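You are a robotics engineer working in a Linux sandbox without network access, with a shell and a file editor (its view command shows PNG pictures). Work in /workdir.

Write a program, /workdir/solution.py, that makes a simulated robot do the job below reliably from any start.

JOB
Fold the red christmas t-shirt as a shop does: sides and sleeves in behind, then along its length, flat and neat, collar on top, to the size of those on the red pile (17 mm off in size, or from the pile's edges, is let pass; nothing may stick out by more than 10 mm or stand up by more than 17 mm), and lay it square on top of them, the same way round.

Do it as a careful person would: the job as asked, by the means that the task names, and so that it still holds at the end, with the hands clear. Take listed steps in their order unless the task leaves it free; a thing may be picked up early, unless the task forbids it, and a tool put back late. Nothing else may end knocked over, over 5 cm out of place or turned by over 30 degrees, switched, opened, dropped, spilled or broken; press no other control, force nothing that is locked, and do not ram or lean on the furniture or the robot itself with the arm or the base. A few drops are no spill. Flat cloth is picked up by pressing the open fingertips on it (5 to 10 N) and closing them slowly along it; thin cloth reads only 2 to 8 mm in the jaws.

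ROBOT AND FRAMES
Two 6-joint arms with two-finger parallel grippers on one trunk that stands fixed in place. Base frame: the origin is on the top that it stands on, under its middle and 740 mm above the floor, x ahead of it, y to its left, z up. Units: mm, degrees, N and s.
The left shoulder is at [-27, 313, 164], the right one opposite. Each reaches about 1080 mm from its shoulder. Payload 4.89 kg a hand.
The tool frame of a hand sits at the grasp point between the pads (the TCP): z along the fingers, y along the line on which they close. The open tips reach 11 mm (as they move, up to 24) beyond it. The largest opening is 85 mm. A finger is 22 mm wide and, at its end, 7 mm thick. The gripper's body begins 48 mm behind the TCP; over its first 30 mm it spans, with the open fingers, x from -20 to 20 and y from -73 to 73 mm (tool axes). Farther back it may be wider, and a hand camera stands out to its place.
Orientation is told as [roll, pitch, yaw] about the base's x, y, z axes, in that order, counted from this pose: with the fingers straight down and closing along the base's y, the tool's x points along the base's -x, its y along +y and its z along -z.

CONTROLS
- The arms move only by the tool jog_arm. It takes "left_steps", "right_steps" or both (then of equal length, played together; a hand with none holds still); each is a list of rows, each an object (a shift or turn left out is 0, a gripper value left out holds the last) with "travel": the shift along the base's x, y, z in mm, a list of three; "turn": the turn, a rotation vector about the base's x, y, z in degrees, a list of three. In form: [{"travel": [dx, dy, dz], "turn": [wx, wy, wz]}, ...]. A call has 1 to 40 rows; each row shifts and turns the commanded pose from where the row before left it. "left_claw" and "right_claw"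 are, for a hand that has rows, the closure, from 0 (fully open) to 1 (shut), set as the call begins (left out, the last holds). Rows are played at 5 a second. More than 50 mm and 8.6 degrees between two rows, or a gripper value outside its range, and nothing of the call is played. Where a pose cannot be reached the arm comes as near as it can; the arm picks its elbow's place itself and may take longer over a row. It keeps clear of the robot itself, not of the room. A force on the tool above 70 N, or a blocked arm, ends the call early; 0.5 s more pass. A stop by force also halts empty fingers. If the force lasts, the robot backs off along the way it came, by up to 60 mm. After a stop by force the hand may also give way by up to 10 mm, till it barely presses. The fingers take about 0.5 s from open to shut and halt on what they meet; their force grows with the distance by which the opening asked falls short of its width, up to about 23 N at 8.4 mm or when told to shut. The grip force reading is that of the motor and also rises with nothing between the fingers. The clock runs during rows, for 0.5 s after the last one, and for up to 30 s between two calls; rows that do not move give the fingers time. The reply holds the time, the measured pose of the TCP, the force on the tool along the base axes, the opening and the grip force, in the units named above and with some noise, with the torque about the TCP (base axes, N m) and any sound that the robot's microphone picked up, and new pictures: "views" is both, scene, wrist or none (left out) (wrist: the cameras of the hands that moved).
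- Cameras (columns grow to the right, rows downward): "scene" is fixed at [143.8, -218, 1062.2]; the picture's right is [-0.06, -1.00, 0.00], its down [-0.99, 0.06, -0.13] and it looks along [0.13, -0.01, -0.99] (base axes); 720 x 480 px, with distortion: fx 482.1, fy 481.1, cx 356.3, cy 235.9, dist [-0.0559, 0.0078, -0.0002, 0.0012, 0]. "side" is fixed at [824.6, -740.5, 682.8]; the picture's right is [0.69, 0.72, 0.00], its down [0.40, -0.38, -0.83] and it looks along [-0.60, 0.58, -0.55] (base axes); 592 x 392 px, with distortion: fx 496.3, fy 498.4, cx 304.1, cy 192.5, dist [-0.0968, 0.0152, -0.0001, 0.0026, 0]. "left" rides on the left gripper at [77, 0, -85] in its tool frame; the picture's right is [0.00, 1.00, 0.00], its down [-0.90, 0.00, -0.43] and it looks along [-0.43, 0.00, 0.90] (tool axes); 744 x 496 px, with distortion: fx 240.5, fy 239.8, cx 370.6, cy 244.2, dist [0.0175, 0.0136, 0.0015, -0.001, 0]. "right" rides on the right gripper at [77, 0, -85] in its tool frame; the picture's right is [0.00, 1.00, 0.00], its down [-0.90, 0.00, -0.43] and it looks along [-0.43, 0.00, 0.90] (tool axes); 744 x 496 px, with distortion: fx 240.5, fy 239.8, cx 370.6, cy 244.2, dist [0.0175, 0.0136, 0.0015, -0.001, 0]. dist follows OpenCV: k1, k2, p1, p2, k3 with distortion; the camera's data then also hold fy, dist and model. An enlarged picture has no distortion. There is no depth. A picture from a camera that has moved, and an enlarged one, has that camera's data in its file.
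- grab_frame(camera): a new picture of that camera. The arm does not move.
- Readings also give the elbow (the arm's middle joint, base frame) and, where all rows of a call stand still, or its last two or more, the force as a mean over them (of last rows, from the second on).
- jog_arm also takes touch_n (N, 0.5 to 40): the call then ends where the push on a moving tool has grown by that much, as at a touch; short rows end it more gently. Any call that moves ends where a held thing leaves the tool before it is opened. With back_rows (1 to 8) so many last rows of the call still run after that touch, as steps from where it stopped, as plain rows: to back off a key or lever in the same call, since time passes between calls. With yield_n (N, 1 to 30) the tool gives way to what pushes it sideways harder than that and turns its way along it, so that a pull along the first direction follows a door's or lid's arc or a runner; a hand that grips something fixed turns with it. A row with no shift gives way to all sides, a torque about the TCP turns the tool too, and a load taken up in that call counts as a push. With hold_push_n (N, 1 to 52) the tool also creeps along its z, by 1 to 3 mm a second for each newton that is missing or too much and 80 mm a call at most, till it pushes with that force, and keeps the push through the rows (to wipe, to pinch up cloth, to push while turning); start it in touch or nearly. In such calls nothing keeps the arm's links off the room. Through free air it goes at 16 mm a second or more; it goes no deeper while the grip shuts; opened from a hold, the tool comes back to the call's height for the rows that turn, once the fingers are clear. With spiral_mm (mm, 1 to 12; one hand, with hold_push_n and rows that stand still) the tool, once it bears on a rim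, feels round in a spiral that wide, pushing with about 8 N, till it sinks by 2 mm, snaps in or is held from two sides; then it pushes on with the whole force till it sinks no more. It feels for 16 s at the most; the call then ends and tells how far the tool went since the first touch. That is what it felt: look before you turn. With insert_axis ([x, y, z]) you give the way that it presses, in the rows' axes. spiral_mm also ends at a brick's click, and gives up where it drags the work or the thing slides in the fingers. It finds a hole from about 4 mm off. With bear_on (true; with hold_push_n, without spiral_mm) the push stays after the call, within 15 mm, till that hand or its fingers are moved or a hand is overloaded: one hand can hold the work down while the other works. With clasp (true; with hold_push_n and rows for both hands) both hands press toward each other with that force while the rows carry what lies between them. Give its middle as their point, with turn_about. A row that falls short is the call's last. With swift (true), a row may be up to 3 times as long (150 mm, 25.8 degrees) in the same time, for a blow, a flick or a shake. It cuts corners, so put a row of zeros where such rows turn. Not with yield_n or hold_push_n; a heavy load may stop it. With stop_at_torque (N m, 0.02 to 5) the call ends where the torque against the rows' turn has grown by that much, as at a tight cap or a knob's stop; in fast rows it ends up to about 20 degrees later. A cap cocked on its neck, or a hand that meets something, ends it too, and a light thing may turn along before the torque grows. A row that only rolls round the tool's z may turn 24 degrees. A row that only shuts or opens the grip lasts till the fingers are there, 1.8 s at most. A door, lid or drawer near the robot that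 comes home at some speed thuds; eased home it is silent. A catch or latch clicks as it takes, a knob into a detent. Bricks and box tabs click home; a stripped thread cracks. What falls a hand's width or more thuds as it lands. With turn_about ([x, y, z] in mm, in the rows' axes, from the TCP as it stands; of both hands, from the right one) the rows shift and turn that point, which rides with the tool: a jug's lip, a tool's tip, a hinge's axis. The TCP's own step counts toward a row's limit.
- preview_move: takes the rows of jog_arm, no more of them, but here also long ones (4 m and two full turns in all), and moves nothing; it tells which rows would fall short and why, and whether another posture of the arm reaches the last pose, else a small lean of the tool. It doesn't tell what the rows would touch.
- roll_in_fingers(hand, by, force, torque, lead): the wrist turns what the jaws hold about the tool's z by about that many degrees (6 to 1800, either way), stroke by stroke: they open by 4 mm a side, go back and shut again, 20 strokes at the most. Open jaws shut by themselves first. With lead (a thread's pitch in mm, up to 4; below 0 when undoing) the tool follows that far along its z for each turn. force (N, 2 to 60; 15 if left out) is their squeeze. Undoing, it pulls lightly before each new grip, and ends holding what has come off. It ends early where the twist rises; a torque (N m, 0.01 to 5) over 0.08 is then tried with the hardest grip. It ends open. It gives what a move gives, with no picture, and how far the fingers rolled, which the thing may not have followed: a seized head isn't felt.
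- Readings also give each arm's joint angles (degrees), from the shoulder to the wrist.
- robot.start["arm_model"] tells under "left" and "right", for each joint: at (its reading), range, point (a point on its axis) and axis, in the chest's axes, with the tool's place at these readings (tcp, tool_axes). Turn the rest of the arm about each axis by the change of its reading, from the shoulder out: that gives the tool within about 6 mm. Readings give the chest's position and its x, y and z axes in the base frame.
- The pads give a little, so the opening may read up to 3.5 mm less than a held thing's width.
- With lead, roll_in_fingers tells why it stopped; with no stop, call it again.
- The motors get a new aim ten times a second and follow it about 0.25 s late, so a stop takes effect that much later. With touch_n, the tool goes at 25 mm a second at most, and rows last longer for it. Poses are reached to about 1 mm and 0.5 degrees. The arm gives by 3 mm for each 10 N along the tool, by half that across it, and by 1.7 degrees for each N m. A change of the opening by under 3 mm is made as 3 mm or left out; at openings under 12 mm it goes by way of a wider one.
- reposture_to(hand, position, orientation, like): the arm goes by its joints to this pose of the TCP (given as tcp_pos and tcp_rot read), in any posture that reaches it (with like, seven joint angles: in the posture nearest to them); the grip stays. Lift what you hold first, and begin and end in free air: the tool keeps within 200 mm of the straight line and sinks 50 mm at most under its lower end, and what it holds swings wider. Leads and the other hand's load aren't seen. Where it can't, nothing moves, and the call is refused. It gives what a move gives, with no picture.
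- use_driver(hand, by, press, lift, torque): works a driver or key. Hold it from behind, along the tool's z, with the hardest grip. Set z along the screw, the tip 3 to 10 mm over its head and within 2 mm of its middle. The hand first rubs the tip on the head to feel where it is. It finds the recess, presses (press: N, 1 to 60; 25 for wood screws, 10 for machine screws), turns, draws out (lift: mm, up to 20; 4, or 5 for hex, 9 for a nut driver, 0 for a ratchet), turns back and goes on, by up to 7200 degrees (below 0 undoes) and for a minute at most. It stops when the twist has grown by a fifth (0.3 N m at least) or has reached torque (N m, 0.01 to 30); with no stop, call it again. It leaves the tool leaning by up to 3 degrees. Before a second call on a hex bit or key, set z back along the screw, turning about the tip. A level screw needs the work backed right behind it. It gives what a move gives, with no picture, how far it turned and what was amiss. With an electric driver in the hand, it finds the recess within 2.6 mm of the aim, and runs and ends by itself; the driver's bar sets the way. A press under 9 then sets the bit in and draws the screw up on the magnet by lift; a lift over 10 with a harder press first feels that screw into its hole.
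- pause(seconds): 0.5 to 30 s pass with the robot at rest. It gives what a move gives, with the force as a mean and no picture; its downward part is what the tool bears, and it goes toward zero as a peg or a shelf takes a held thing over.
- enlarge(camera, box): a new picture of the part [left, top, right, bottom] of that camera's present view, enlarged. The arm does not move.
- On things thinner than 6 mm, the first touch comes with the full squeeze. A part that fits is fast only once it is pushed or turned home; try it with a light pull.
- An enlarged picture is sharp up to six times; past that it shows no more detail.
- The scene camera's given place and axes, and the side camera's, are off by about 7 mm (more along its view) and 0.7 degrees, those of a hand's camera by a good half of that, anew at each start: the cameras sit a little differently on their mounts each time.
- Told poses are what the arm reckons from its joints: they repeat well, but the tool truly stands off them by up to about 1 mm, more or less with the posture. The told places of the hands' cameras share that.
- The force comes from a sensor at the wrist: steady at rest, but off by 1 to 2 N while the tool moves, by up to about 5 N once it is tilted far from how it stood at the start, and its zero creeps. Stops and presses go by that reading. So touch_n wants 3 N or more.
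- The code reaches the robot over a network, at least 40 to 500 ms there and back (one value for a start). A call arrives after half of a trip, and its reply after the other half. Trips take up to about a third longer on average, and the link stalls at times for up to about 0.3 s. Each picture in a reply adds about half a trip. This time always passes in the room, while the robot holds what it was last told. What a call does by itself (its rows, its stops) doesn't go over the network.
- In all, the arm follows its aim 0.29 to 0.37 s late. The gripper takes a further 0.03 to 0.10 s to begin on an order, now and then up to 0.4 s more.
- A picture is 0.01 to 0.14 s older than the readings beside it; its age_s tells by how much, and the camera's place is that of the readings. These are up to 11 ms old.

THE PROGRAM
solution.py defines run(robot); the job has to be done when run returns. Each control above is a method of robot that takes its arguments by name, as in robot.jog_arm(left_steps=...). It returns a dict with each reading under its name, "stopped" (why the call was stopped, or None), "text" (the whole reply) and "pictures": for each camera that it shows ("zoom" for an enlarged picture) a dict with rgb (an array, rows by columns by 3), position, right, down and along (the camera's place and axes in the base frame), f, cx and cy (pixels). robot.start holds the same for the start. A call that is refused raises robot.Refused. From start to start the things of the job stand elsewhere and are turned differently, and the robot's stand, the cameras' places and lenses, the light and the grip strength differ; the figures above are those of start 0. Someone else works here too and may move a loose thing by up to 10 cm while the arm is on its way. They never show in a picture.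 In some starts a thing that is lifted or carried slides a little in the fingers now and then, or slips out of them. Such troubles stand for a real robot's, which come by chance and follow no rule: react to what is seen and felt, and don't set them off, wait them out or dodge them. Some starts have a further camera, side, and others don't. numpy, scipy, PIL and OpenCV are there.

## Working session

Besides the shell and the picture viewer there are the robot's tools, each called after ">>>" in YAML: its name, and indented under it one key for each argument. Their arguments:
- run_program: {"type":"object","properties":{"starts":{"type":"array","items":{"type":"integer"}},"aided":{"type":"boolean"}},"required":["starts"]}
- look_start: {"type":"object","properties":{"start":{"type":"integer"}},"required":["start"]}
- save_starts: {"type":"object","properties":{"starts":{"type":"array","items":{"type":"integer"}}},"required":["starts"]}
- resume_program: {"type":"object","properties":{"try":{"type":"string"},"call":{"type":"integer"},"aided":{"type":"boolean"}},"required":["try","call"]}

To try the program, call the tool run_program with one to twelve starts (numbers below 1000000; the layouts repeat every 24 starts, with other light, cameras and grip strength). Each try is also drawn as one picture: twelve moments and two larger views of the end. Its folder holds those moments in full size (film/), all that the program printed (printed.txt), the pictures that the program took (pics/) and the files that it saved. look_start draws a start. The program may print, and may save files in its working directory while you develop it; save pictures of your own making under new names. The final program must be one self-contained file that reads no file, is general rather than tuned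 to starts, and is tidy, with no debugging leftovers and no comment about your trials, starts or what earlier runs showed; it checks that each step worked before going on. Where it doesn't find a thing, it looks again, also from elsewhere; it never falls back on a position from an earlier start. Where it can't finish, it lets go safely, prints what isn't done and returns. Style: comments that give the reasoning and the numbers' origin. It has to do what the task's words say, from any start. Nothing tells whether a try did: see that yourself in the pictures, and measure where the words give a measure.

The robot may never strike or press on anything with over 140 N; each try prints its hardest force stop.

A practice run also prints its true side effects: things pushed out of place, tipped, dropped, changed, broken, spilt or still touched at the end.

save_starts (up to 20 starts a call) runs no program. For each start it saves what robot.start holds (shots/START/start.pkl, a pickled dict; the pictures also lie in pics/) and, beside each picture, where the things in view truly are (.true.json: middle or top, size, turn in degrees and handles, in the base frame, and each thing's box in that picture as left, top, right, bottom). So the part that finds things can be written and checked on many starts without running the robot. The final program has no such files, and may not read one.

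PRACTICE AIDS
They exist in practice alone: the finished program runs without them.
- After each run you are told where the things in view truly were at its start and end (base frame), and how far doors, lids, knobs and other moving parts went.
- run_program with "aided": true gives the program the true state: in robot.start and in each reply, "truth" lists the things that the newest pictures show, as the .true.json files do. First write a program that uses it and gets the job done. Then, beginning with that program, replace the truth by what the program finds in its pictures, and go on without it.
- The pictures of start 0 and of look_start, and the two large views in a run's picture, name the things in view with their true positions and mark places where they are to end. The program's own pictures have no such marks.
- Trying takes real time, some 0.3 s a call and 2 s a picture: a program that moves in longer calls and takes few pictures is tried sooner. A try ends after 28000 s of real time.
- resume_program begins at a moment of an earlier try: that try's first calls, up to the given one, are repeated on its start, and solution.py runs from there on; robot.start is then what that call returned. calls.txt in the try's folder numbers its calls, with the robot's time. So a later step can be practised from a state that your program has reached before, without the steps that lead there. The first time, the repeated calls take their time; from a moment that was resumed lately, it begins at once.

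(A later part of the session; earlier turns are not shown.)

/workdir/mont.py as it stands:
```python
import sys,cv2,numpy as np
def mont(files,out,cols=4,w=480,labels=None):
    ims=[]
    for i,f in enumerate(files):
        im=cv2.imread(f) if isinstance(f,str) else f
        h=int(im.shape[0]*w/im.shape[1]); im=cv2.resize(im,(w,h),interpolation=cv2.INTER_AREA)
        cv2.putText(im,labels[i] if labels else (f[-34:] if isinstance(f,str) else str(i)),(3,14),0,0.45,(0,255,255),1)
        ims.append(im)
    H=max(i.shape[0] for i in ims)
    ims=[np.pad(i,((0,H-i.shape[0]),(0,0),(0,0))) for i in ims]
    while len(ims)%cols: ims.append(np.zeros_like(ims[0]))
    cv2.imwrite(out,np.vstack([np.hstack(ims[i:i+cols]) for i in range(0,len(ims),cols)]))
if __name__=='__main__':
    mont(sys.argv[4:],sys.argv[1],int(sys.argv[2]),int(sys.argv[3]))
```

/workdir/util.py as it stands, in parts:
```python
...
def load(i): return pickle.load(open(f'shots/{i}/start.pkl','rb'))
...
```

View /workdir/v/m.png

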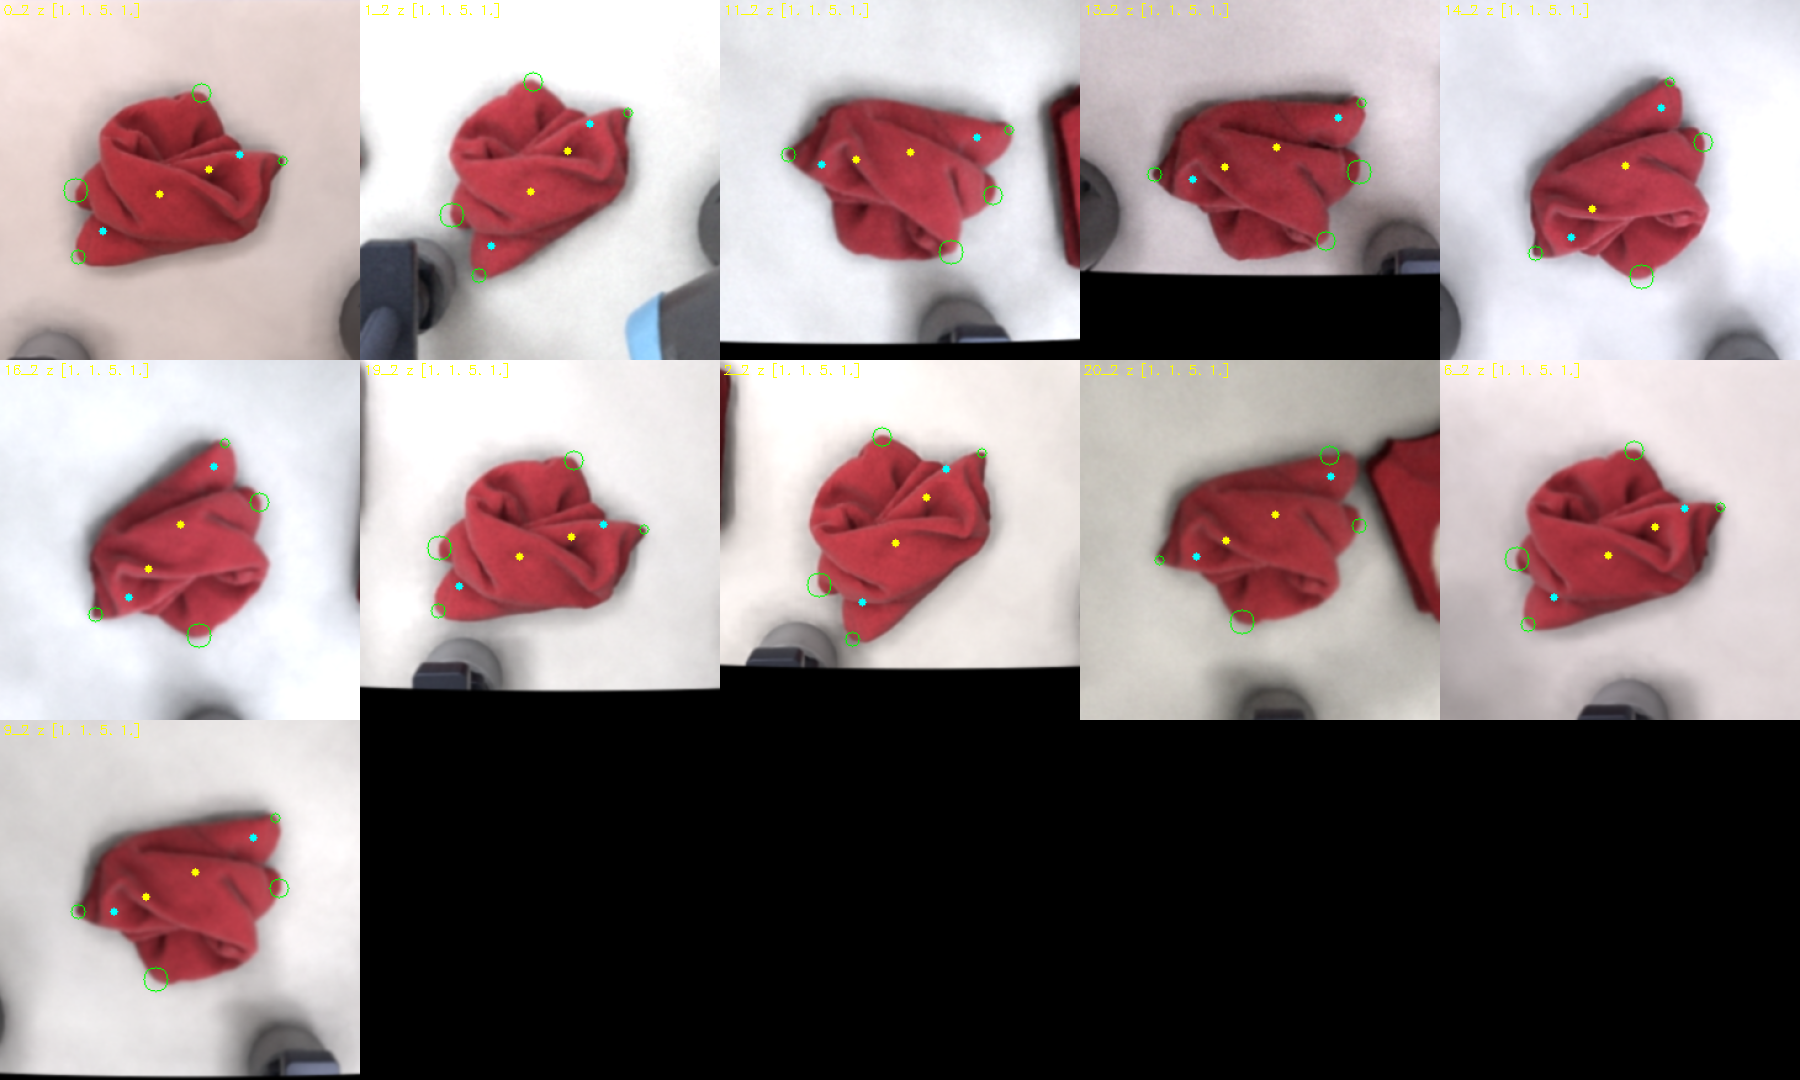

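```bash
cd /workdir && for r in 003 004 005 006 007 008 009 010 012; do echo $r $(ls -d runs/${r}_* | sed 's/.*start//' | tr '\n' ' ') : $(ls $(ls -d runs/${r}_* | head -1) | tr '\n' ' '); done; for f in e4.py e5.py e6.py e7.py; do echo == $f; head -c 1500 $f; done
```

```text
003 8 : calls.txt film film.png pics printed.txt solution.py
004 8 9 : calls.txt film film.png pics printed.txt solution.py
005 0 16 20 : calls.txt film film.png log.txt pics printed.txt solution.py survey.pkl
006 16 : calls.txt film film.png log.txt pics printed.txt solution.py
007 16 20 : calls.txt film film.png log.txt pics printed.txt solution.py
008 14 16 20 8 : calls.txt film film.png log.txt pics printed.txt solution.py
009 0 112 136 16 40 64 88 : calls.txt film film.png log.txt pics printed.txt solution.py survey.pkl
010 112 136 16 160 184 20 208 232 40 44 64 88 : a1.png a2.png a3.png a4.png a5.png a6.png a7.png a8.png a9.png calls.txt film film.png log.txt pics printed.txt solution.py
012 0 13 16 19 20 24 30 40 6 64 8 88 : a0.png a1.png b0.png b1.png calls.txt film film.png log.txt pics printed.txt solution.py
== e4.py
def run(robot):
    r=R(robot); t0=time.time(); log(t0)
    r.path(left=[[140,200,420],[150,200,360],[300,200,270],[480,220,90],[570,230,34]],right=[[140,-80,420],[150,-80,360],[300,-80,270],[480,-60,90],[520,-48,34]],v=40,views='both')
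    r.call(left_steps=[{}]*2,right_steps=[{}]*2,left_claw=.5,right_claw=.5)
    r.path(left=[[560,230,120],([380,100,330],[0,25,0])],right=[[520,-48,120],([400,-350,400],[0,0,0])],views='both')
    log(time.time()-t0)
== e5.py
def run(robot):
    r=R(robot); t0=time.time()
    t=robot.start['truth'][0]
    c=np.array(t['centre'][:2]); n=np.array(t['neck'][:2])
    var=0 if c[0]>250 else 1
    a=np.arctan2(*(n-c)[::-1])-np.arctan2(113,21)
    M=np.array([[np.cos(a),-np.sin(a)],[np.sin(a),np.cos(a)]])
    p1=c+M@(np.array([220,235])-[227,110]); p2=c+M@(np.array([300,18])-[227,110])
    ya=np.degrees(a)
    r.pinch((p1,ya-90),(p2,ya+90))
    r.path(left=[([250,210,450],[0,0,-90])],right=[([250,-60,450],[0,0,90])])
    r.path(left=[[140,220,420],[150,220,360],[300,220,270],[450,230,90],[540,240,34]],right=[[140,-60,420],[150,-60,360],[300,-60,270],[450,-50,90],[490,-36,34]],v=45)
    r.release('left','right')
    C,N=r.T(); log(C,N)
    if var==0:
        r.pinch((C[2,:2]+[15,0],-90),(C[3,:2]+[0,15],90),views='wrist')
        r.path(left=[([300,300,450],[0,0,-90])],right=[([300,-60,450],[0,0,90])])
        r.go(left=[300,360,450],right=[300,-120,450],v=5,touch_n=3,views='both')
        r.pic('side')
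        a,b=r.pos('left')[1]-4,r.pos('right')[1]+4
        W=[(170,380),(170,300),(300,220),(430,60),(500,34)]
        r.path(left=[[x,a,z] for x,z in W],right=[[x,b,z] for x,z in W])
    else:
        r.pinch((C[2,:2]+[15,0],-90),(C[3,:2]+[0,15],90),views='wrist')
        b=r.pos('right'); a=r.pos('left')
        r.path(left=[a+[40,0,50],[b[0],b[1]+380,70]],right=[b,b])
        r.go(left=[b[0],b[1]+480,36],v=5,touch_n=3,views='both')
    r.release('left','right')
    r.look('left',420,120)
    log(time.tim== e6.py
def run(robot):
    r=R(robot); t0=time.time()
    t=robot.start['truth'][0]
    c=np.array(t['centre'][:2]); n=np.array(t['neck'][:2])
    var={257:0,243:1,238:2,227:3}[int(c[0])]
    a=np.arctan2(*(n-c)[::-1])-np.arctan2(113,21)
    M=np.array([[np.cos(a),-np.sin(a)],[np.sin(a),np.cos(a)]])
    p1=c+M@(np.array([220,235])-[227,110]); p2=c+M@(np.array([300,18])-[227,110])
    ya=np.degrees(a)
    r.pinch((p1,ya-90),(p2,ya+90))
    r.path(left=[([250,210,450],[0,0,-90])],right=[([250,-60,450],[0,0,90])])
    r.path(left=[[140,220,420],[150,220,360],[300,220,270],[450,230,90],[540,240,34]],right=[[140,-60,420],[150,-60,360],[300,-60,270],[450,-50,90],[490,-36,34]],v=45)
    N1=r.pos('left')[:2]
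    r.release('left','right')
    C,N=r.T(); C=C[:,:2]; log(C,N)
    sl=N1+.5*(C[2]-N1)+[0,5]; sr=C[3]+.3*(N1-C[3])+[5,0]
    def stretch(y,d0,d1,z=450):
        r.path(left=[([250,y+d0/2,z],[0,0,-90])],right=[([250,y-d0/2,z],[0,0,90])])
        r.go(left=[250,y+d1/2,z],right=[250,y-d1/2,z],v=5,touch_n=3,views='both'); r.pic('side')
        return r.pos('left')[1]-3,r.pos('right')[1]+3
    if var in (0,3):
        (r.pinch if var==0 else r.pinch2)((sl,-90),(sr,90),views='wrist')
        a,b=stretch(100,240,340)
        W=[(130,400),(140,330),(290,240),(450,70),(510,34)]
        r.path(left=[[x,a,z] for x,z in W],right=[[x,b,z] for x,z in W])
    if var==1:
        e=unit(C[1]-C[0]); d=np.array([e[1],-e[0]])
        r.pinch2((C[1]-e*12+d*12,-90),(C[0]+e*12+d*12,90),views='wrist')
       == e7.py
def survey(r):
    r.path(left=[P(450,500,350,0)],right=[P(450,-330,300,0)])
    out=[]
    for z in (0,30,80,150,250,350,450):
        for tilt in (-30,-15,0,10,20,30,40,55):
          for side in (0,-25,25):
            if side and tilt not in (0,20): continue
            d=unit([.8,.6]); lean=d*tilt+np.array([-d[1],d[0]])*side; o=ori(37+90 if 0 else 37,lean)
            def ok(rad):
                p0=np.array([*(BASE['right']+d*480),z])-tool_z(o)*TIP; p1=np.array([*(BASE['right']+d*rad),z])-tool_z(o)*TIP
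                t=r.r.preview_move(right_steps=[{'travel':(p0-r.pos('right')).tolist(),'turn':(o*r.rot('right').inv()).as_rotvec(degrees=True).tolist()},{'travel':(p1-p0).tolist()}])['text']
                return t.startswith('every'),t
            lo,hi=40,460;txt=''
            for i in range(7):
                m=(lo+hi)/2; g,t=ok(m)
                if g: hi=m
                else: lo=m;txt=t
            out.append((z,tilt,side,hi,txt))
    pickle.dump(out,open('survey.pkl','wb'))
def run(robot):
    r=R(robot); t0=time.time()
    if START==0: return survey(r)
    var=(START-16)//24
    t=robot.start['truth'][0]
    c=np.array(t['centre'][:2]); n=np.array(t['neck'][:2])
    a=np.arctan2(*(n-c)[::-1])-np.arctan2(113,21)
    M=np.array([[np.cos(a),-np.sin(a)],[np.sin(a),np.cos(a)]])
    p1=c+M@(np.array([220,235])-[227,110]); p2=c+M@(np.array([300,18])-[227,110])
    ya=np.degrees(a)
    r.pinch((p1,ya-90),(p2,ya+90),op=50,z=1)
    W=[(250,430),(140,400),(150,335),(300,
```

```bash
cd /workdir && ls runs/008_start{8,14,16,20}/pics runs/007_start{16,20}/pics | grep png | tr '\n' ' '; python3 - <<'E'
import glob,cv2
from mont import mont
ims=[];L=[]
for d in ['007_start16','007_start20','008_start8','008_start14','008_start16','008_start20']:
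    f=sorted(glob.glob(f'runs/{d}/film/*'))
    print(d,[x.split('/')[-1] for x in f][:4])
    for k in (2,3,4,5):
        ims.append(cv2.imread(f[k])); L.append(d+' '+f[k].split('/')[-1])
mont(ims,'v/m.png',6,320,L)
E
```

```text
000_left.png 000_right.png 000_scene.png 000_side.png 010_scene.png 013_left.png 013_right.png 016_left.png 016_right.png 016_scene.png 017_side.png 021_left.png 021_right.png 021_scene.png 022_left.png 000_left.png 000_right.png 000_scene.png 000_side.png 009_scene.png 012_left.png 012_right.png 015_left.png 015_scene.png 017_left.png 017_right.png 017_scene.png 018_left.png 000_left.png 000_right.png 000_scene.png 000_side.png 010_scene.png 011_left.png 011_right.png 013_left.png 013_right.png 017_left.png 017_right.png 017_scene.png 018_side.png 022_left.png 022_right.png 022_scene.png 023_left.png 000_left.png 000_right.png 000_scene.png 000_side.png 010_scene.png 013_left.png 013_right.png 016_left.png 016_right.png 016_scene.png 017_side.png 021_left.png 021_right.png 021_scene.png 022_left.png 000_left.png 000_right.png 000_scene.png 000_side.png 009_scene.png 010_left.png 010_right.png 011_left.png 011_right.png 014_left.png 014_right.png 014_scene.png 015_side.png 019_left.png 019_right.png 019_scene.png 020_left.png 000_left.png 000_right.png 000_scene.png 000_side.png 010_scene.png 011_left.png 011_right.png 012_left.png 012_right.png 015_left.png 015_right.png 015_scene.png 016_side.png 020_left.png 020_right.png 020_scene.png 021_left.png 007_start16 ['00_0s.png', '01_6s.png', '02_11s.png', '03_11s.png']
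007_start20 ['00_0s.png', '01_5s.png', '02_5s.png', '03_14s.png']
008_start8 ['00_0s.png', '01_5s.png', '02_10s.png', '03_10s.png']
008_start14 ['00_0s.png', '01_6s.png', '02_13s.png', '03_21s.png']
008_start16 ['00_0s.png', '01_6s.png', '02_11s.png', '03_11s.png']
008_start20 ['00_0s.png', '01_5s.png', '02_5s.png', '03_14s.png']
```

View /workdir/v/m.png

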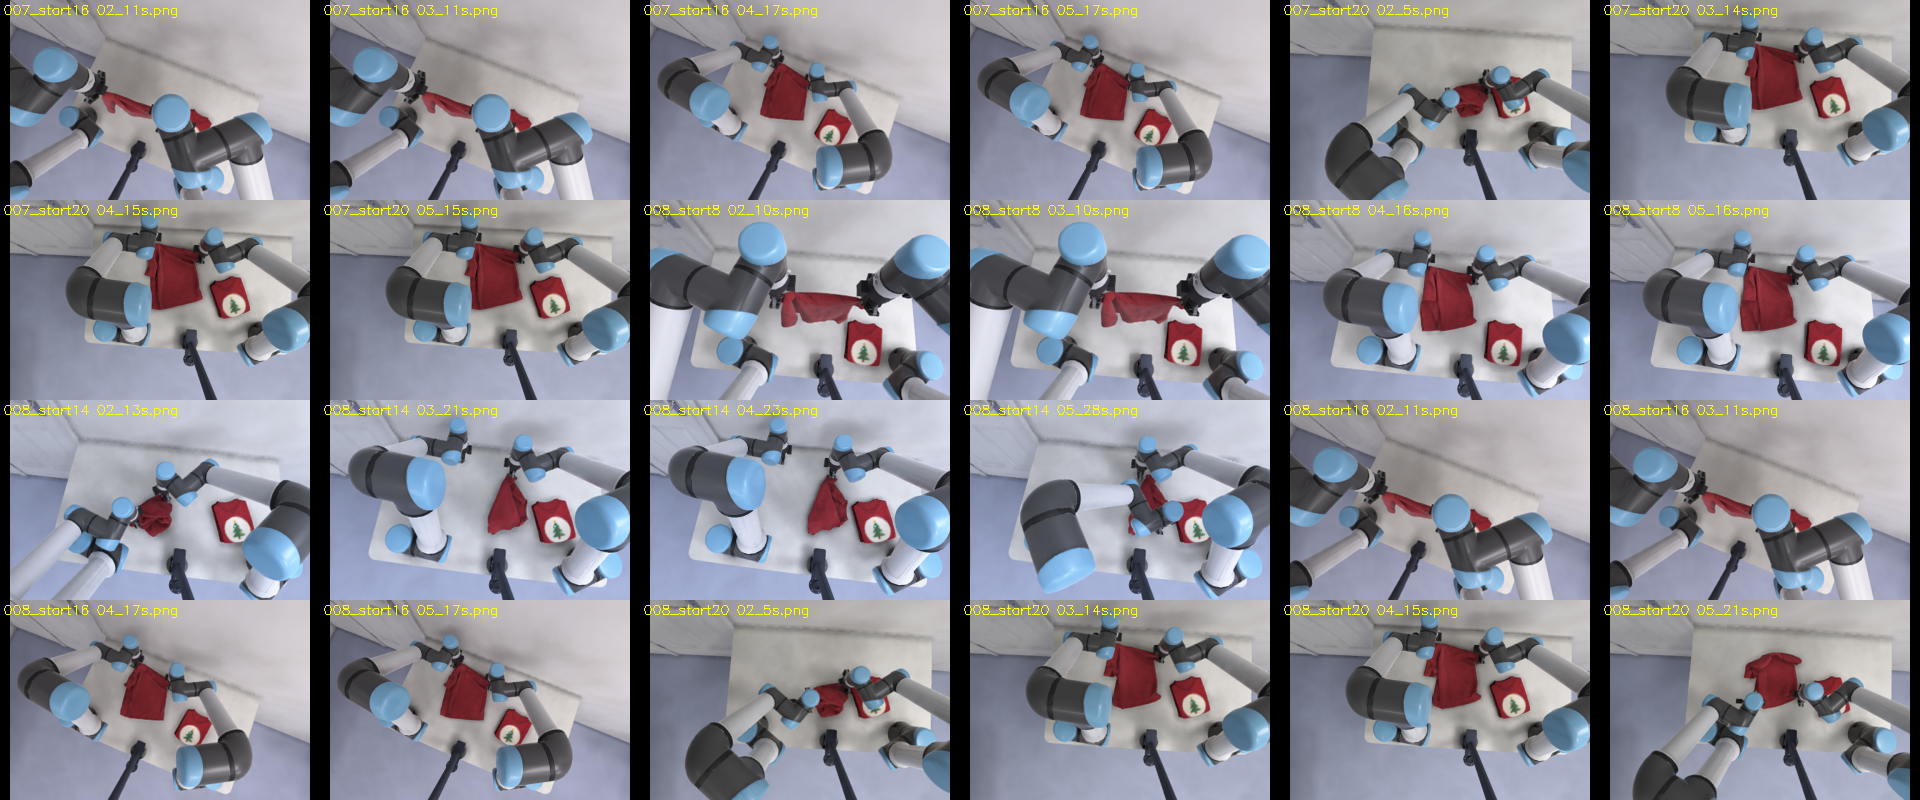

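```bash
cd /workdir && python3 - <<'E'
import glob,cv2
from mont import mont
ims=[];L=[]
for d in sorted(glob.glob('runs/00[79]_start*')+glob.glob('runs/008_start*')):
    f=[x for x in sorted(glob.glob(f'{d}/pics/*scene.png')) if '/000' not in x]
    if f: ims.append(cv2.imread(f[0])[60:400,150:600]); L.append(d[5:]+' '+f[0].split('/')[-1])
mont(ims,'v/m.png',4,450,L)
E
head -12 runs/009_start40/log.txt | cut -c1-260
```

```text
down 6s t 5.1 | l [180.6, 141.2, 25.2] [-0.1, 0.1, -55.4] F[0.6, -0.1, -0.2] gap 50.5 g0.1 | r [369.2, 8.9, 26.0] [-0.1, 0.0, 124.5] F[0.6, 0.0, 2.0] gap 49.9 g0.2
    T [[276.0, 43.0, 1.0], [222.0, 82.0, 1.0], [187.0, 106.0, 6.0], [354.0, 4.0, 1.0]] [210.0, 149.0, 1.0] 0.24 72.0
shut 13s t 7.2 | l [180.8, 141.3, 27.1] [-0.1, 0.0, -55.6] F[0.9, 0.0, -0.3] gap 3.1 g37.8 | r [369.3, 9.3, 28.9] [0.0, 0.0, 124.5] F[0.4, 0.1, 4.8] gap 4.0 g38.2
    T [[276.0, 43.0, 1.0], [222.0, 82.0, 1.0], [187.0, 106.0, 5.0], [367.0, 14.0, 0.0]] [192.0, 137.0, 1.0] 0.23 70.0
lay1 45s t 15.1 | l [505.8, 232.2, 50.1] [-20.2, 0.3, -89.9] F[1.0, 0.3, 0.0] gap 3.1 g37.8 | r [489.0, -37.3, 41.3] [26.6, -0.3, 90.7] F[2.5, 1.4, -0.2] gap 4.0 g37.9
     ['the left wrist leant on something, up to 267 N', 'hardest press of base, trunk or arm so far: 183 N', 'stopped in row 29 (left hand): the arm was blocked (hand on something outside); the commanded pose is now the measured one']
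    T [[239.0, -67.0, 9.0], [190.0, 213.0, 10.0], [356.0, 214.0, 1.0], [478.0, -37.0, 7.0]] [498.0, 216.0, 22.0] 0.59 70.0
open 7s t 16.5 | l [505.8, 232.2, 50.0] [-20.2, 0.3, -89.9] F[1.0, 0.6, 0.0] gap 25.1 g0.1 | r [489.0, -37.3, 41.3] [26.6, -0.3, 90.7] F[2.6, 1.2, -0.2] gap 24.8 g0.0
     ['hardest press of base, trunk or arm so far: 183 N']
    T [[239.0, -67.0, 9.0], [190.0, 213.0, 10.0], [356.0, 214.0, 1.0], [482.0, -36.0, 2.0]] [506.0, 208.0, 13.0] 0.61 63.0
```

View /workdir/v/m.png

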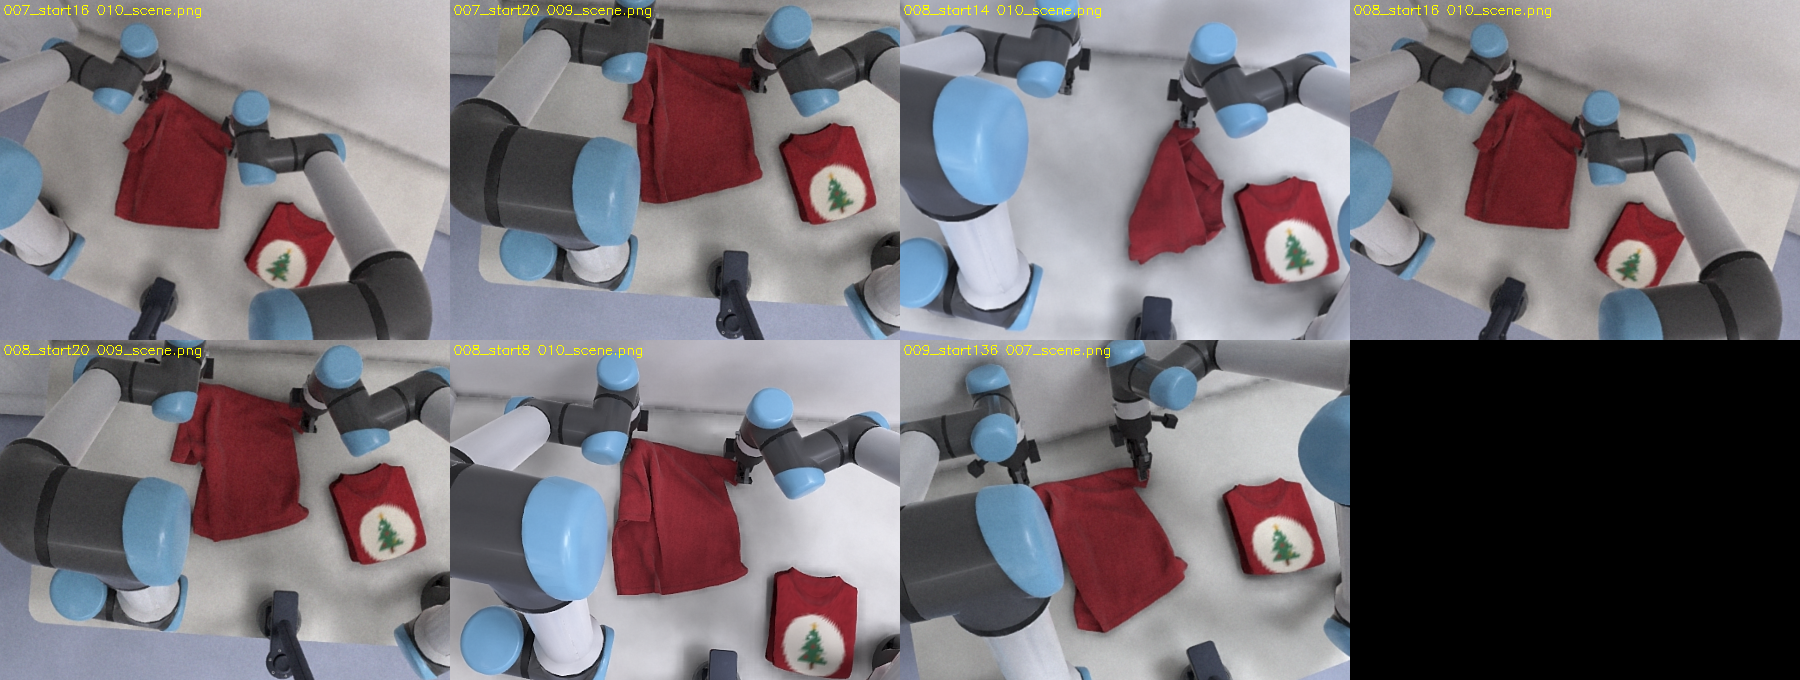

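```bash
cd /workdir && python3 mont.py v/m.png 4 480 runs/013_start20/s{06,07,08,10,11,12,13,14}*.png && grep -E "^(snap|side|half|strip|packet|hem|layouts|ready|pile|choice)" runs/013_start20/log.txt | cut -c1-330 | tail -22; python3 -c "
import json;d=json.load(open('shots/20/pics/000_scene.true.json'));print(json.dumps(d)[:2500])"; cat runs/013_start20/printed.txt | head -30
```

```text
ready? 0.77 [470.1, 104.8] -179.1 False
choice 1.84 (1, 0) 4
choice 6.3 (1, 0) 4
hem -100.9 79.1 5 (1, 0) [330, -79.1] [0.17, 0.98]
snap 6 shirt top 32.0
ready? 0.87 [327.6, -109.3] 79.8 False
choice 5.2 (1, 0) 8
side -1 87.5 [147.9, 209.3] [0, 0] [306.9, -105.5] 79.8
choice 5.0 (1, 0) 8
snap 7 half top 33.0
half [-14.7, 4.9] 3.2 [87, 89, 92, 94, 95, 94, 93, 91, 89, 87, 86, 84, 81]
side 1 83.4 [149.6, 203.5] [-12.1, -46.7] [341.7, -114.7] 83.0
choice 0.43 (1, 0) 8
snap 8 strip top 42.0
strip [197.6, 442.4] [82, 87, 90, 93, 96, 97, 98, 98, 97, 97, 99, 98, 94] [95, 95, 97, 99, 99, 98, 98, 97, 95, 95, 97, 98, 96] (3.2, 420.5) (0.73, 427.3)
choice 2.2 (0, 1) 8
pile [263.3, -227.3] -68.3 [178, 218.6] 40.0 [206.2, -249.2] [-0.9, -61.1]
snap 9 pile top 53.0
snap 10 packet top 53.0
packet [207.1, 236.2] [[1, 211], [1, 218]] [104, 101, 100, 103, 103, 101] [103, 102, 99, 97, 99, 98]
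choice 25.3 (1, 0) 4
snap 13 final top 82.0
{"time_s": 0.0, "things": [{"name": "red christmas t-shirt", "centre": [243.0, 8.0, 26.0], "corners": [[133.0, 48.0, 5.0], [177.0, -68.0, 31.0], [338.0, -87.0, 7.0], [281.0, 116.0, 8.0]], "top_z": 73.0, "own_corners": [[260.0, 0.0, 1.0], [228.0, 59.0, 1.0], [208.0, 96.0, 5.0], [306.0, -68.0, 1.0]], "lies_open": 0.24, "neck": [247.0, 123.0, 1.0], "box": [371, 199, 475, 282]}, {"name": "folded red t-shirt", "centre": [264.0, -224.0, 31.0], "size": [189.0, 229.0, 21.0], "yaw": -70.0, "tilt": 0, "foot_top_z": [21.0, 42.0], "box": [483, 182, 577, 285]}, {"name": "folded red t-shirt", "centre": [272.0, -215.0, 10.0], "size": [189.0, 229.0, 21.0], "yaw": -72.0, "tilt": 0, "foot_top_z": [-2.0, 22.0], "box": [479, 183, 532, 283]}]}
```

View /workdir/v/m.png

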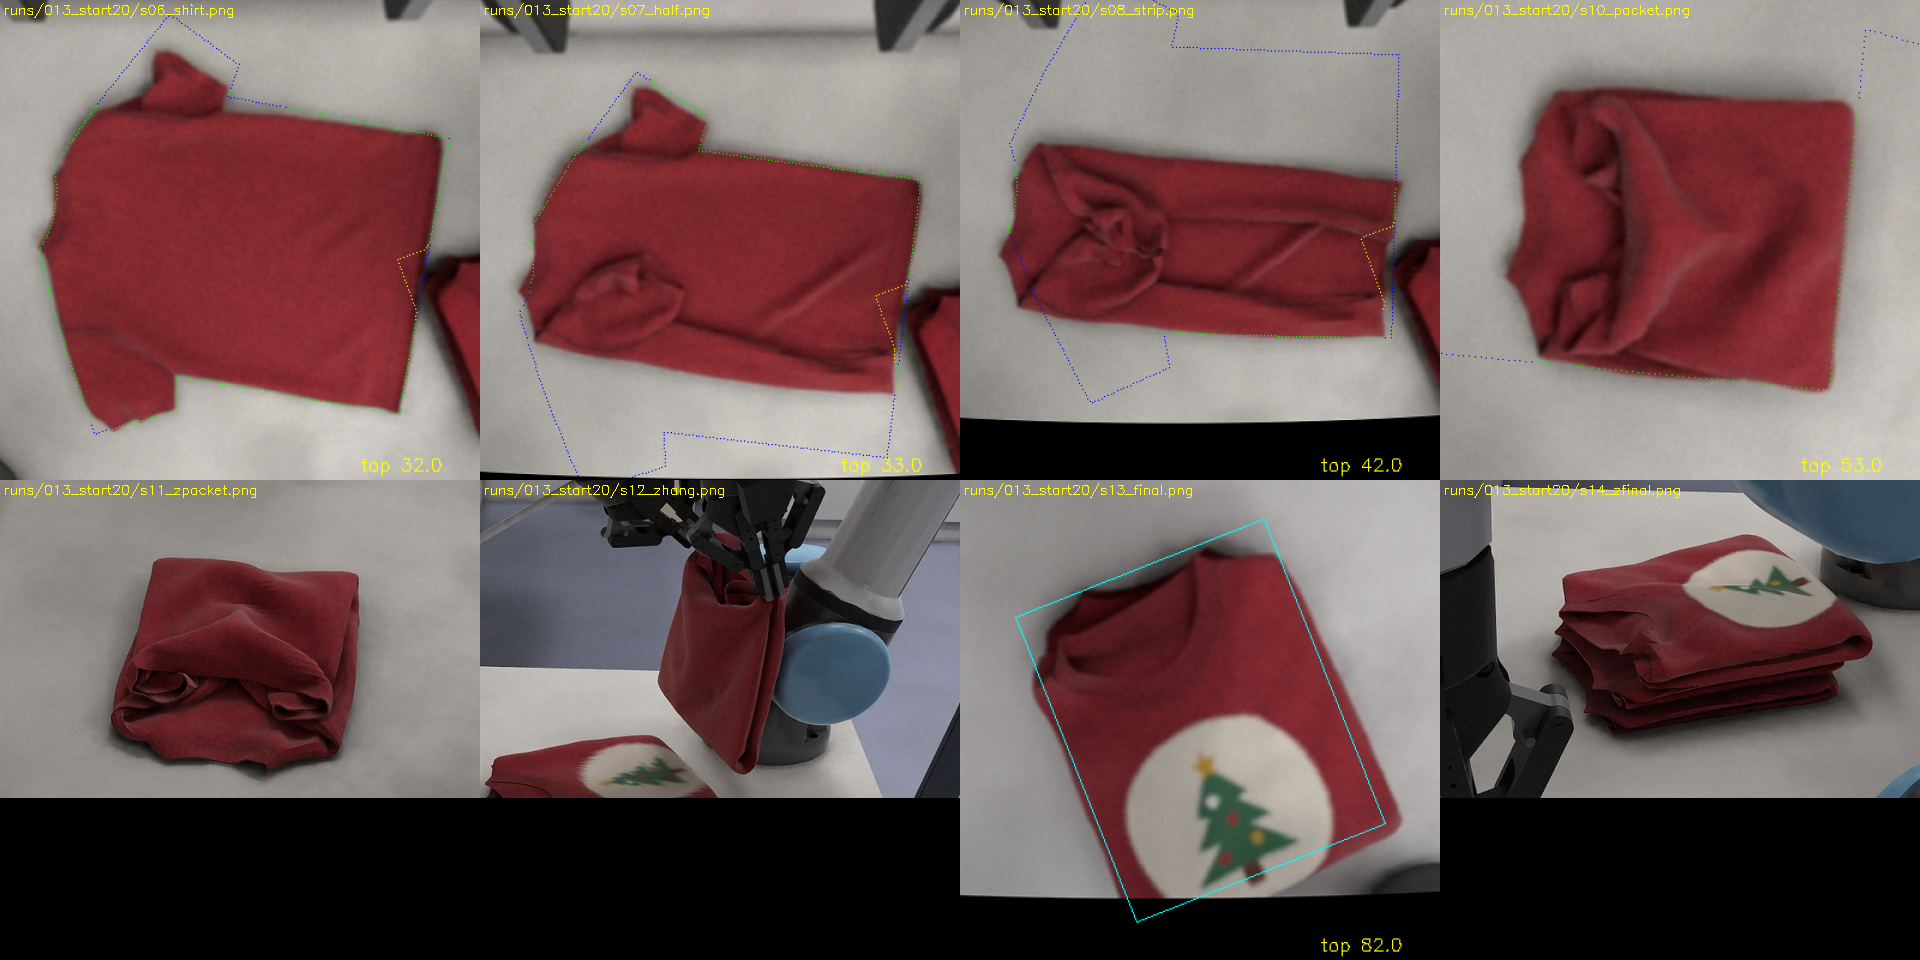

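```bash
cd /workdir && for s in 0 1 2 6 8 11 13 14 16 19 9; do echo "== $s"; grep -B1 -A0 -E "^    !" runs/013_start$s/log.txt | grep -v "^--" | grep -B1 -vE "^  [a-z_]|hardest|touch|push on" | grep -v "^--" | cut -c1-330 | tail -6; grep -E "TROUBLE|EXC" runs/013_start$s/log.txt | cut -c1-200; done
```

```text
== 0
   lay_towards_robot/stretch 152.3 | [400,166,380,90,0,0] F[0,-2,-1] 3.2/23 | [400,-374,380,90,0,0] F[0,2,0] 3.2/23
    ! ["stopped in row 6 (right hand): the force on the tool changed by as much as was asked; the commanded pose now lies on the row's line, as far along as the tool got"]
   lay_by_hem/stretch 182.1 | [545,-352,440,12,-11,34] F[-1,1,0] 3.2/3 | [207,-424,440,12,28,28] F[1,0,0] 4.3/6
    ! ["stopped in row 6 (left hand): the force on the tool changed by as much as was asked; the commanded pose now lies on the row's line, as far along as the tool got"]
   lay_by_hem/follow 212.4 | [508,-364,440,-168,-10,32] F[0,0,-1] 2.5/23 | [243,-413,440,12,23,29] F[0,0,0] 0.0/18
    ! ['stopped in row 19 (right hand): the held thing left the tool; the commanded pose is now the measured one']
TROUBLE a move ended early: stopped in row 19 (right hand): the held thing left the tool; the commanded pose is now the measured one ['spread:950', 'lay_by_hem:1124', 'follow:421', 'play:321']
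== 1
   lay_towards_robot/stretch 117.4 | [400,140,380,90,0,0] F[0,-1,-1] 4.0/32 | [400,-400,380,-90,0,0] F[0,1,0] 4.3/32
    ! ["stopped in row 5 (right hand): the force on the tool changed by as much as was asked; the commanded pose now lies on the row's line, as far along as the tool got"]
   lay_towards_robot/stretch 156.2 | [400,140,380,-90,0,0] F[0,-2,-1] 3.3/32 | [400,-400,380,90,0,0] F[0,1,0] 3.3/32
    ! ["stopped in row 4 (left hand): the force on the tool changed by as much as was asked; the commanded pose now lies on the row's line, as far along as the tool got"]
   pinch/press 175.2 | [390,420,260,0,0,0] F[0,0,0] 24.8/0 | [161,-327,11,153,30,-3] F[-1,0,1] 44.9/0
    ! ["right hand out of reach, approached as far as the arm can: row 28 (row 28: the arm would meet the robot's body; short by 7.0 mm and 3.0 degrees)"]
TROUBLE a move ended early: out of reach ['lay_by_tail:1001', 'pinch:408', 'press:397', 'play:321']
== 2
   lay_towards_robot/stretch 191.5 | [400,155,380,90,0,0] F[0,-2,-1] 2.9/21 | [400,-385,380,90,0,0] F[1,2,0] 3.2/23
    ! ["stopped in row 8 (right hand): the force on the tool changed by as much as was asked; the commanded pose now lies on the row's line, as far along as the tool got"]
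   lay_towards_robot/stretch 227.5 | [400,155,380,-90,0,0] F[-1,0,0] 3.6/21 | [400,-385,380,90,0,0] F[0,1,0] 4.0/21
    ! ["stopped in row 7 (right hand): the force on the tool changed by as much as was asked; the commanded pose now lies on the row's line, as far along as the tool got"]
   lay_by_hem/follow 255.7 | [242,-439,440,12,2,30] F[0,0,-1] 2.5/22 | [507,-360,440,12,0,-2] F[0,0,0] 3.6/5
    ! ['left hand out of reach, approached as far as the arm can: row 21 (row 21: the arm would meet the other arm; short by 14.0 mm and 3.0 degrees)', 'right hand out of reach, approached as far as the arm can: row 21 (row 21: the arm would meet the other arm; shor
TROUBLE a move ended early: out of reach ['spread:950', 'lay_by_hem:1124', 'follow:421', 'play:321']
== 6
   lay_towards_robot/stretch 163.9 | [400,350,380,90,0,0] F[0,-2,0] 2.1/30 | [400,-190,380,90,0,0] F[0,2,0] 3.2/30
    ! ["stopped in row 10 (right hand): the force on the tool changed by as much as was asked; the commanded pose now lies on the row's line, as far along as the tool got"]
   lay_towards_robot/stretch 202.8 | [400,350,380,-90,0,0] F[0,-1,0] 3.2/30 | [400,-190,380,90,0,0] F[0,1,0] 4.0/30
    ! ["stopped in row 6 (left hand): the force on the tool changed by as much as was asked; the commanded pose now lies on the row's line, as far along as the tool got"]
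   pinch/press 220.4 | [422,259,274,-3,-5,-27] F[1,0,0] 85.1/0 | [156,286,6,30,15,3] F[-1,0,0] 45.2/0
    ! ['right hand out of reach, approached as far as the arm can: row 20 (row 20: the arm would meet the other arm; short by 6.0 mm and 1.0 degrees)']
TROUBLE a move ended early: out of reach ['lay_by_tail:1001', 'pinch:408', 'press:397', 'play:321']
== 8
   calibrate/look 35.6 | [390,420,260,-75,0,0] F[0,-1,1] 85.3/0 | [218,-180,228,0,23,4] F[0,1,0] 85.3/0
    ! ["stopped in row 3 (right hand): the arm was blocked (arm near the robot's body); the commanded pose is now the measured one"]
   calibrate/look 38.1 | [390,420,260,-75,0,0] F[0,-1,1] 85.3/0 | [90,-91,330,90,2,15] F[-1,1,0] 85.3/0
    ! ["right hand out of reach, approached as far as the arm can: row 3 (row 3: the arm would meet the robot's body; short by 12.0 mm and 6.0 degrees)"]
   measure_pile/look 39.3 | [390,420,260,-75,0,0] F[0,0,1] 85.3/0 | [284,-205,260,0,16,0] F[0,1,0] 85.3/0
    ! ["right hand out of reach, approached as far as the arm can: row 2 (row 2: the arm would meet the robot's body; short by 21.0 mm and 4.0 degrees)"]
EXC Traceback (most recent call last):
== 11
   calibrate/look 35.9 | [390,420,260,-80,0,0] F[-1,-1,-1] 85.2/0 | [194,-355,238,-92,12,-22] F[2,-1,-1] 85.2/0
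    ! ["stopped in row 1 (right hand): the arm was blocked (arm near the robot's body); the commanded pose is now the measured one"]
   lay_towards_robot/stretch 84.9 | [400,364,380,90,0,0] F[0,-2,-1] 2.8/20 | [400,-176,380,-90,0,0] F[1,1,0] 3.6/21
    ! ["stopped in row 8 (right hand): the force on the tool changed by as much as was asked; the commanded pose now lies on the row's line, as far along as the tool got"]
   lay_towards_robot/stretch 127.2 | [400,364,380,90,0,0] F[0,-3,-1] 3.6/21 | [400,-176,380,90,0,0] F[1,2,0] 2.8/21
    ! ["stopped in row 5 (left hand): the force on the tool changed by as much as was asked; the commanded pose now lies on the row's line, as far along as the tool got"]
TROUBLE the shirt's tail is not to be seen ['spread:954', 'lay_by_tail:1011']
== 13
   lay_towards_robot/stretch 343.8 | [400,408,380,-90,0,0] F[0,-2,-1] 3.6/34 | [400,-132,380,-90,0,0] F[0,1,-1] 3.1/34
    ! ["stopped in row 6 (left hand): the force on the tool changed by as much as was asked; the commanded pose now lies on the row's line, as far along as the tool got"]
   lay_by_hem/stretch 380.9 | [520,381,440,-11,-11,-18] F[0,0,-1] 2.9/34 | [187,470,440,-11,1,-50] F[0,-1,0] 4.0/34
    ! ["stopped in row 5 (left hand): the force on the tool changed by as much as was asked; the commanded pose now lies on the row's line, as far along as the tool got"]
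   spread/lay_by_hem 382.3 | [423,-78,8,-11,-1,-7] F[-4,-1,-4] 2.9/34 | [111,5,8,-11,2,-10] F[2,-1,0] 4.0/34
    ! ['stopped in row 4 (left hand): the force on the tool passed its limit at 70 N (the readings are from after the stop); the commanded pose is now the measured one']
TROUBLE a move ended early: stopped in row 4 (left hand): the force on the tool passed its limit at 70 N (the readings are from after the stop); the commanded pose is now the measured one ['spread:950
== 14
   lay_towards_robot/stretch 303.5 | [400,312,380,90,0,0] F[0,-2,-2] 2.3/27 | [400,-228,380,-90,0,0] F[0,3,1] 2.0/27
    ! ["stopped in row 8 (left hand): the force on the tool changed by as much as was asked; the commanded pose now lies on the row's line, as far along as the tool got"]
   lay_towards_robot/stretch 346.3 | [400,312,380,90,0,0] F[1,-2,-1] 2.3/27 | [400,-228,380,90,1,-1] F[0,4,0] 2.0/27
    ! ["stopped in row 4 (right hand): the force on the tool changed by as much as was asked; the commanded pose now lies on the row's line, as far along as the tool got"]
   lay_towards_robot/stretch 387.8 | [400,312,380,-90,0,0] F[1,-1,-1] 2.9/27 | [400,-228,380,-90,0,0] F[0,3,1] 4.3/27
    ! ["stopped in row 6 (left hand): the force on the tool changed by as much as was asked; the commanded pose now lies on the row's line, as far along as the tool got"]
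TROUBLE the shirt does not come to lie flat ['spread:955']
== 16
   lay_towards_robot/stretch 260.3 | [400,297,380,-90,0,0] F[1,-2,1] 3.1/27 | [400,-243,380,90,0,0] F[0,2,0] 2.9/27
    ! ["stopped in row 7 (right hand): the force on the tool changed by as much as was asked; the commanded pose now lies on the row's line, as far along as the tool got"]
   lay_towards_robot/stretch 297.6 | [400,297,380,90,0,0] F[1,-2,0] 3.6/26 | [400,-243,380,90,0,0] F[0,1,-1] 3.1/26
    ! ["stopped in row 4 (left hand): the force on the tool changed by as much as was asked; the commanded pose now lies on the row's line, as far along as the tool got"]
   lay_towards_robot/stretch 336.0 | [400,297,380,-90,0,0] F[1,-2,1] 2.1/27 | [400,-243,380,-90,0,0] F[1,2,-1] 3.1/27
    ! ["stopped in row 9 (left hand): the force on the tool changed by as much as was asked; the commanded pose now lies on the row's line, as far along as the tool got"]
TROUBLE the shirt does not come to lie flat ['spread:955']
== 19
   lay_by_hem/stretch 275.0 | [541,-322,440,-168,-9,30] F[-2,-1,-2] 4.1/9 | [204,-396,440,12,29,33] F[1,0,0] 3.6/37
    ! ["stopped in row 6 (right hand): the force on the tool changed by as much as was asked; the commanded pose now lies on the row's line, as far along as the tool got"]
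   lay_by_hem/stretch 306.9 | [201,-370,440,14,4,36] F[2,0,-2] 3.2/37 | [545,-348,440,178,-8,38] F[-3,0,-2] 3.2/9
    ! ['left hand out of reach, approached as far as the arm can: row 4 (row 4: the arm would meet the other arm; short by 3.0 mm and 1.0 degrees)']
   set_down 308.0 | [142,-140,90,13,4,35] F[0,1,-1] 3.2/37 | [458,-119,90,180,-11,37] F[-2,0,-1] 3.2/8
    ! ['left hand out of reach, approached as far as the arm can: row 1 (row 1: the arm would meet the other arm; short by 31.0 mm and 1.0 degrees)']
TROUBLE a move ended early: out of reach ['stretch:428', 'shift:331', 'move:327', 'play:321']
== 9
   lay_towards_robot/stretch 270.6 | [400,326,380,-90,0,0] F[-1,-1,0] 3.9/38 | [400,-214,380,-90,0,0] F[0,2,0] 2.3/38
    ! ["stopped in row 6 (left hand): the force on the tool changed by as much as was asked; the commanded pose now lies on the row's line, as far along as the tool got"]
   spread/lay_by_hem 310.0 | [150,-55,8,-11,1,-8] F[-1,1,1] 3.7/7 | [474,-145,8,-11,-2,-8] F[0,1,2] 3.7/8
    ! ['the right forearm leant on something, up to 20 N']
   lay_towards_robot/stretch 340.1 | [400,326,380,90,0,0] F[-1,-2,0] 2.8/37 | [400,-214,380,-90,0,0] F[0,3,0] 2.8/37
    ! ["stopped in row 8 (left hand): the force on the tool changed by as much as was asked; the commanded pose now lies on the row's line, as far along as the tool got"]
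TROUBLE the shirt does not come to lie flat ['spread:955']
```

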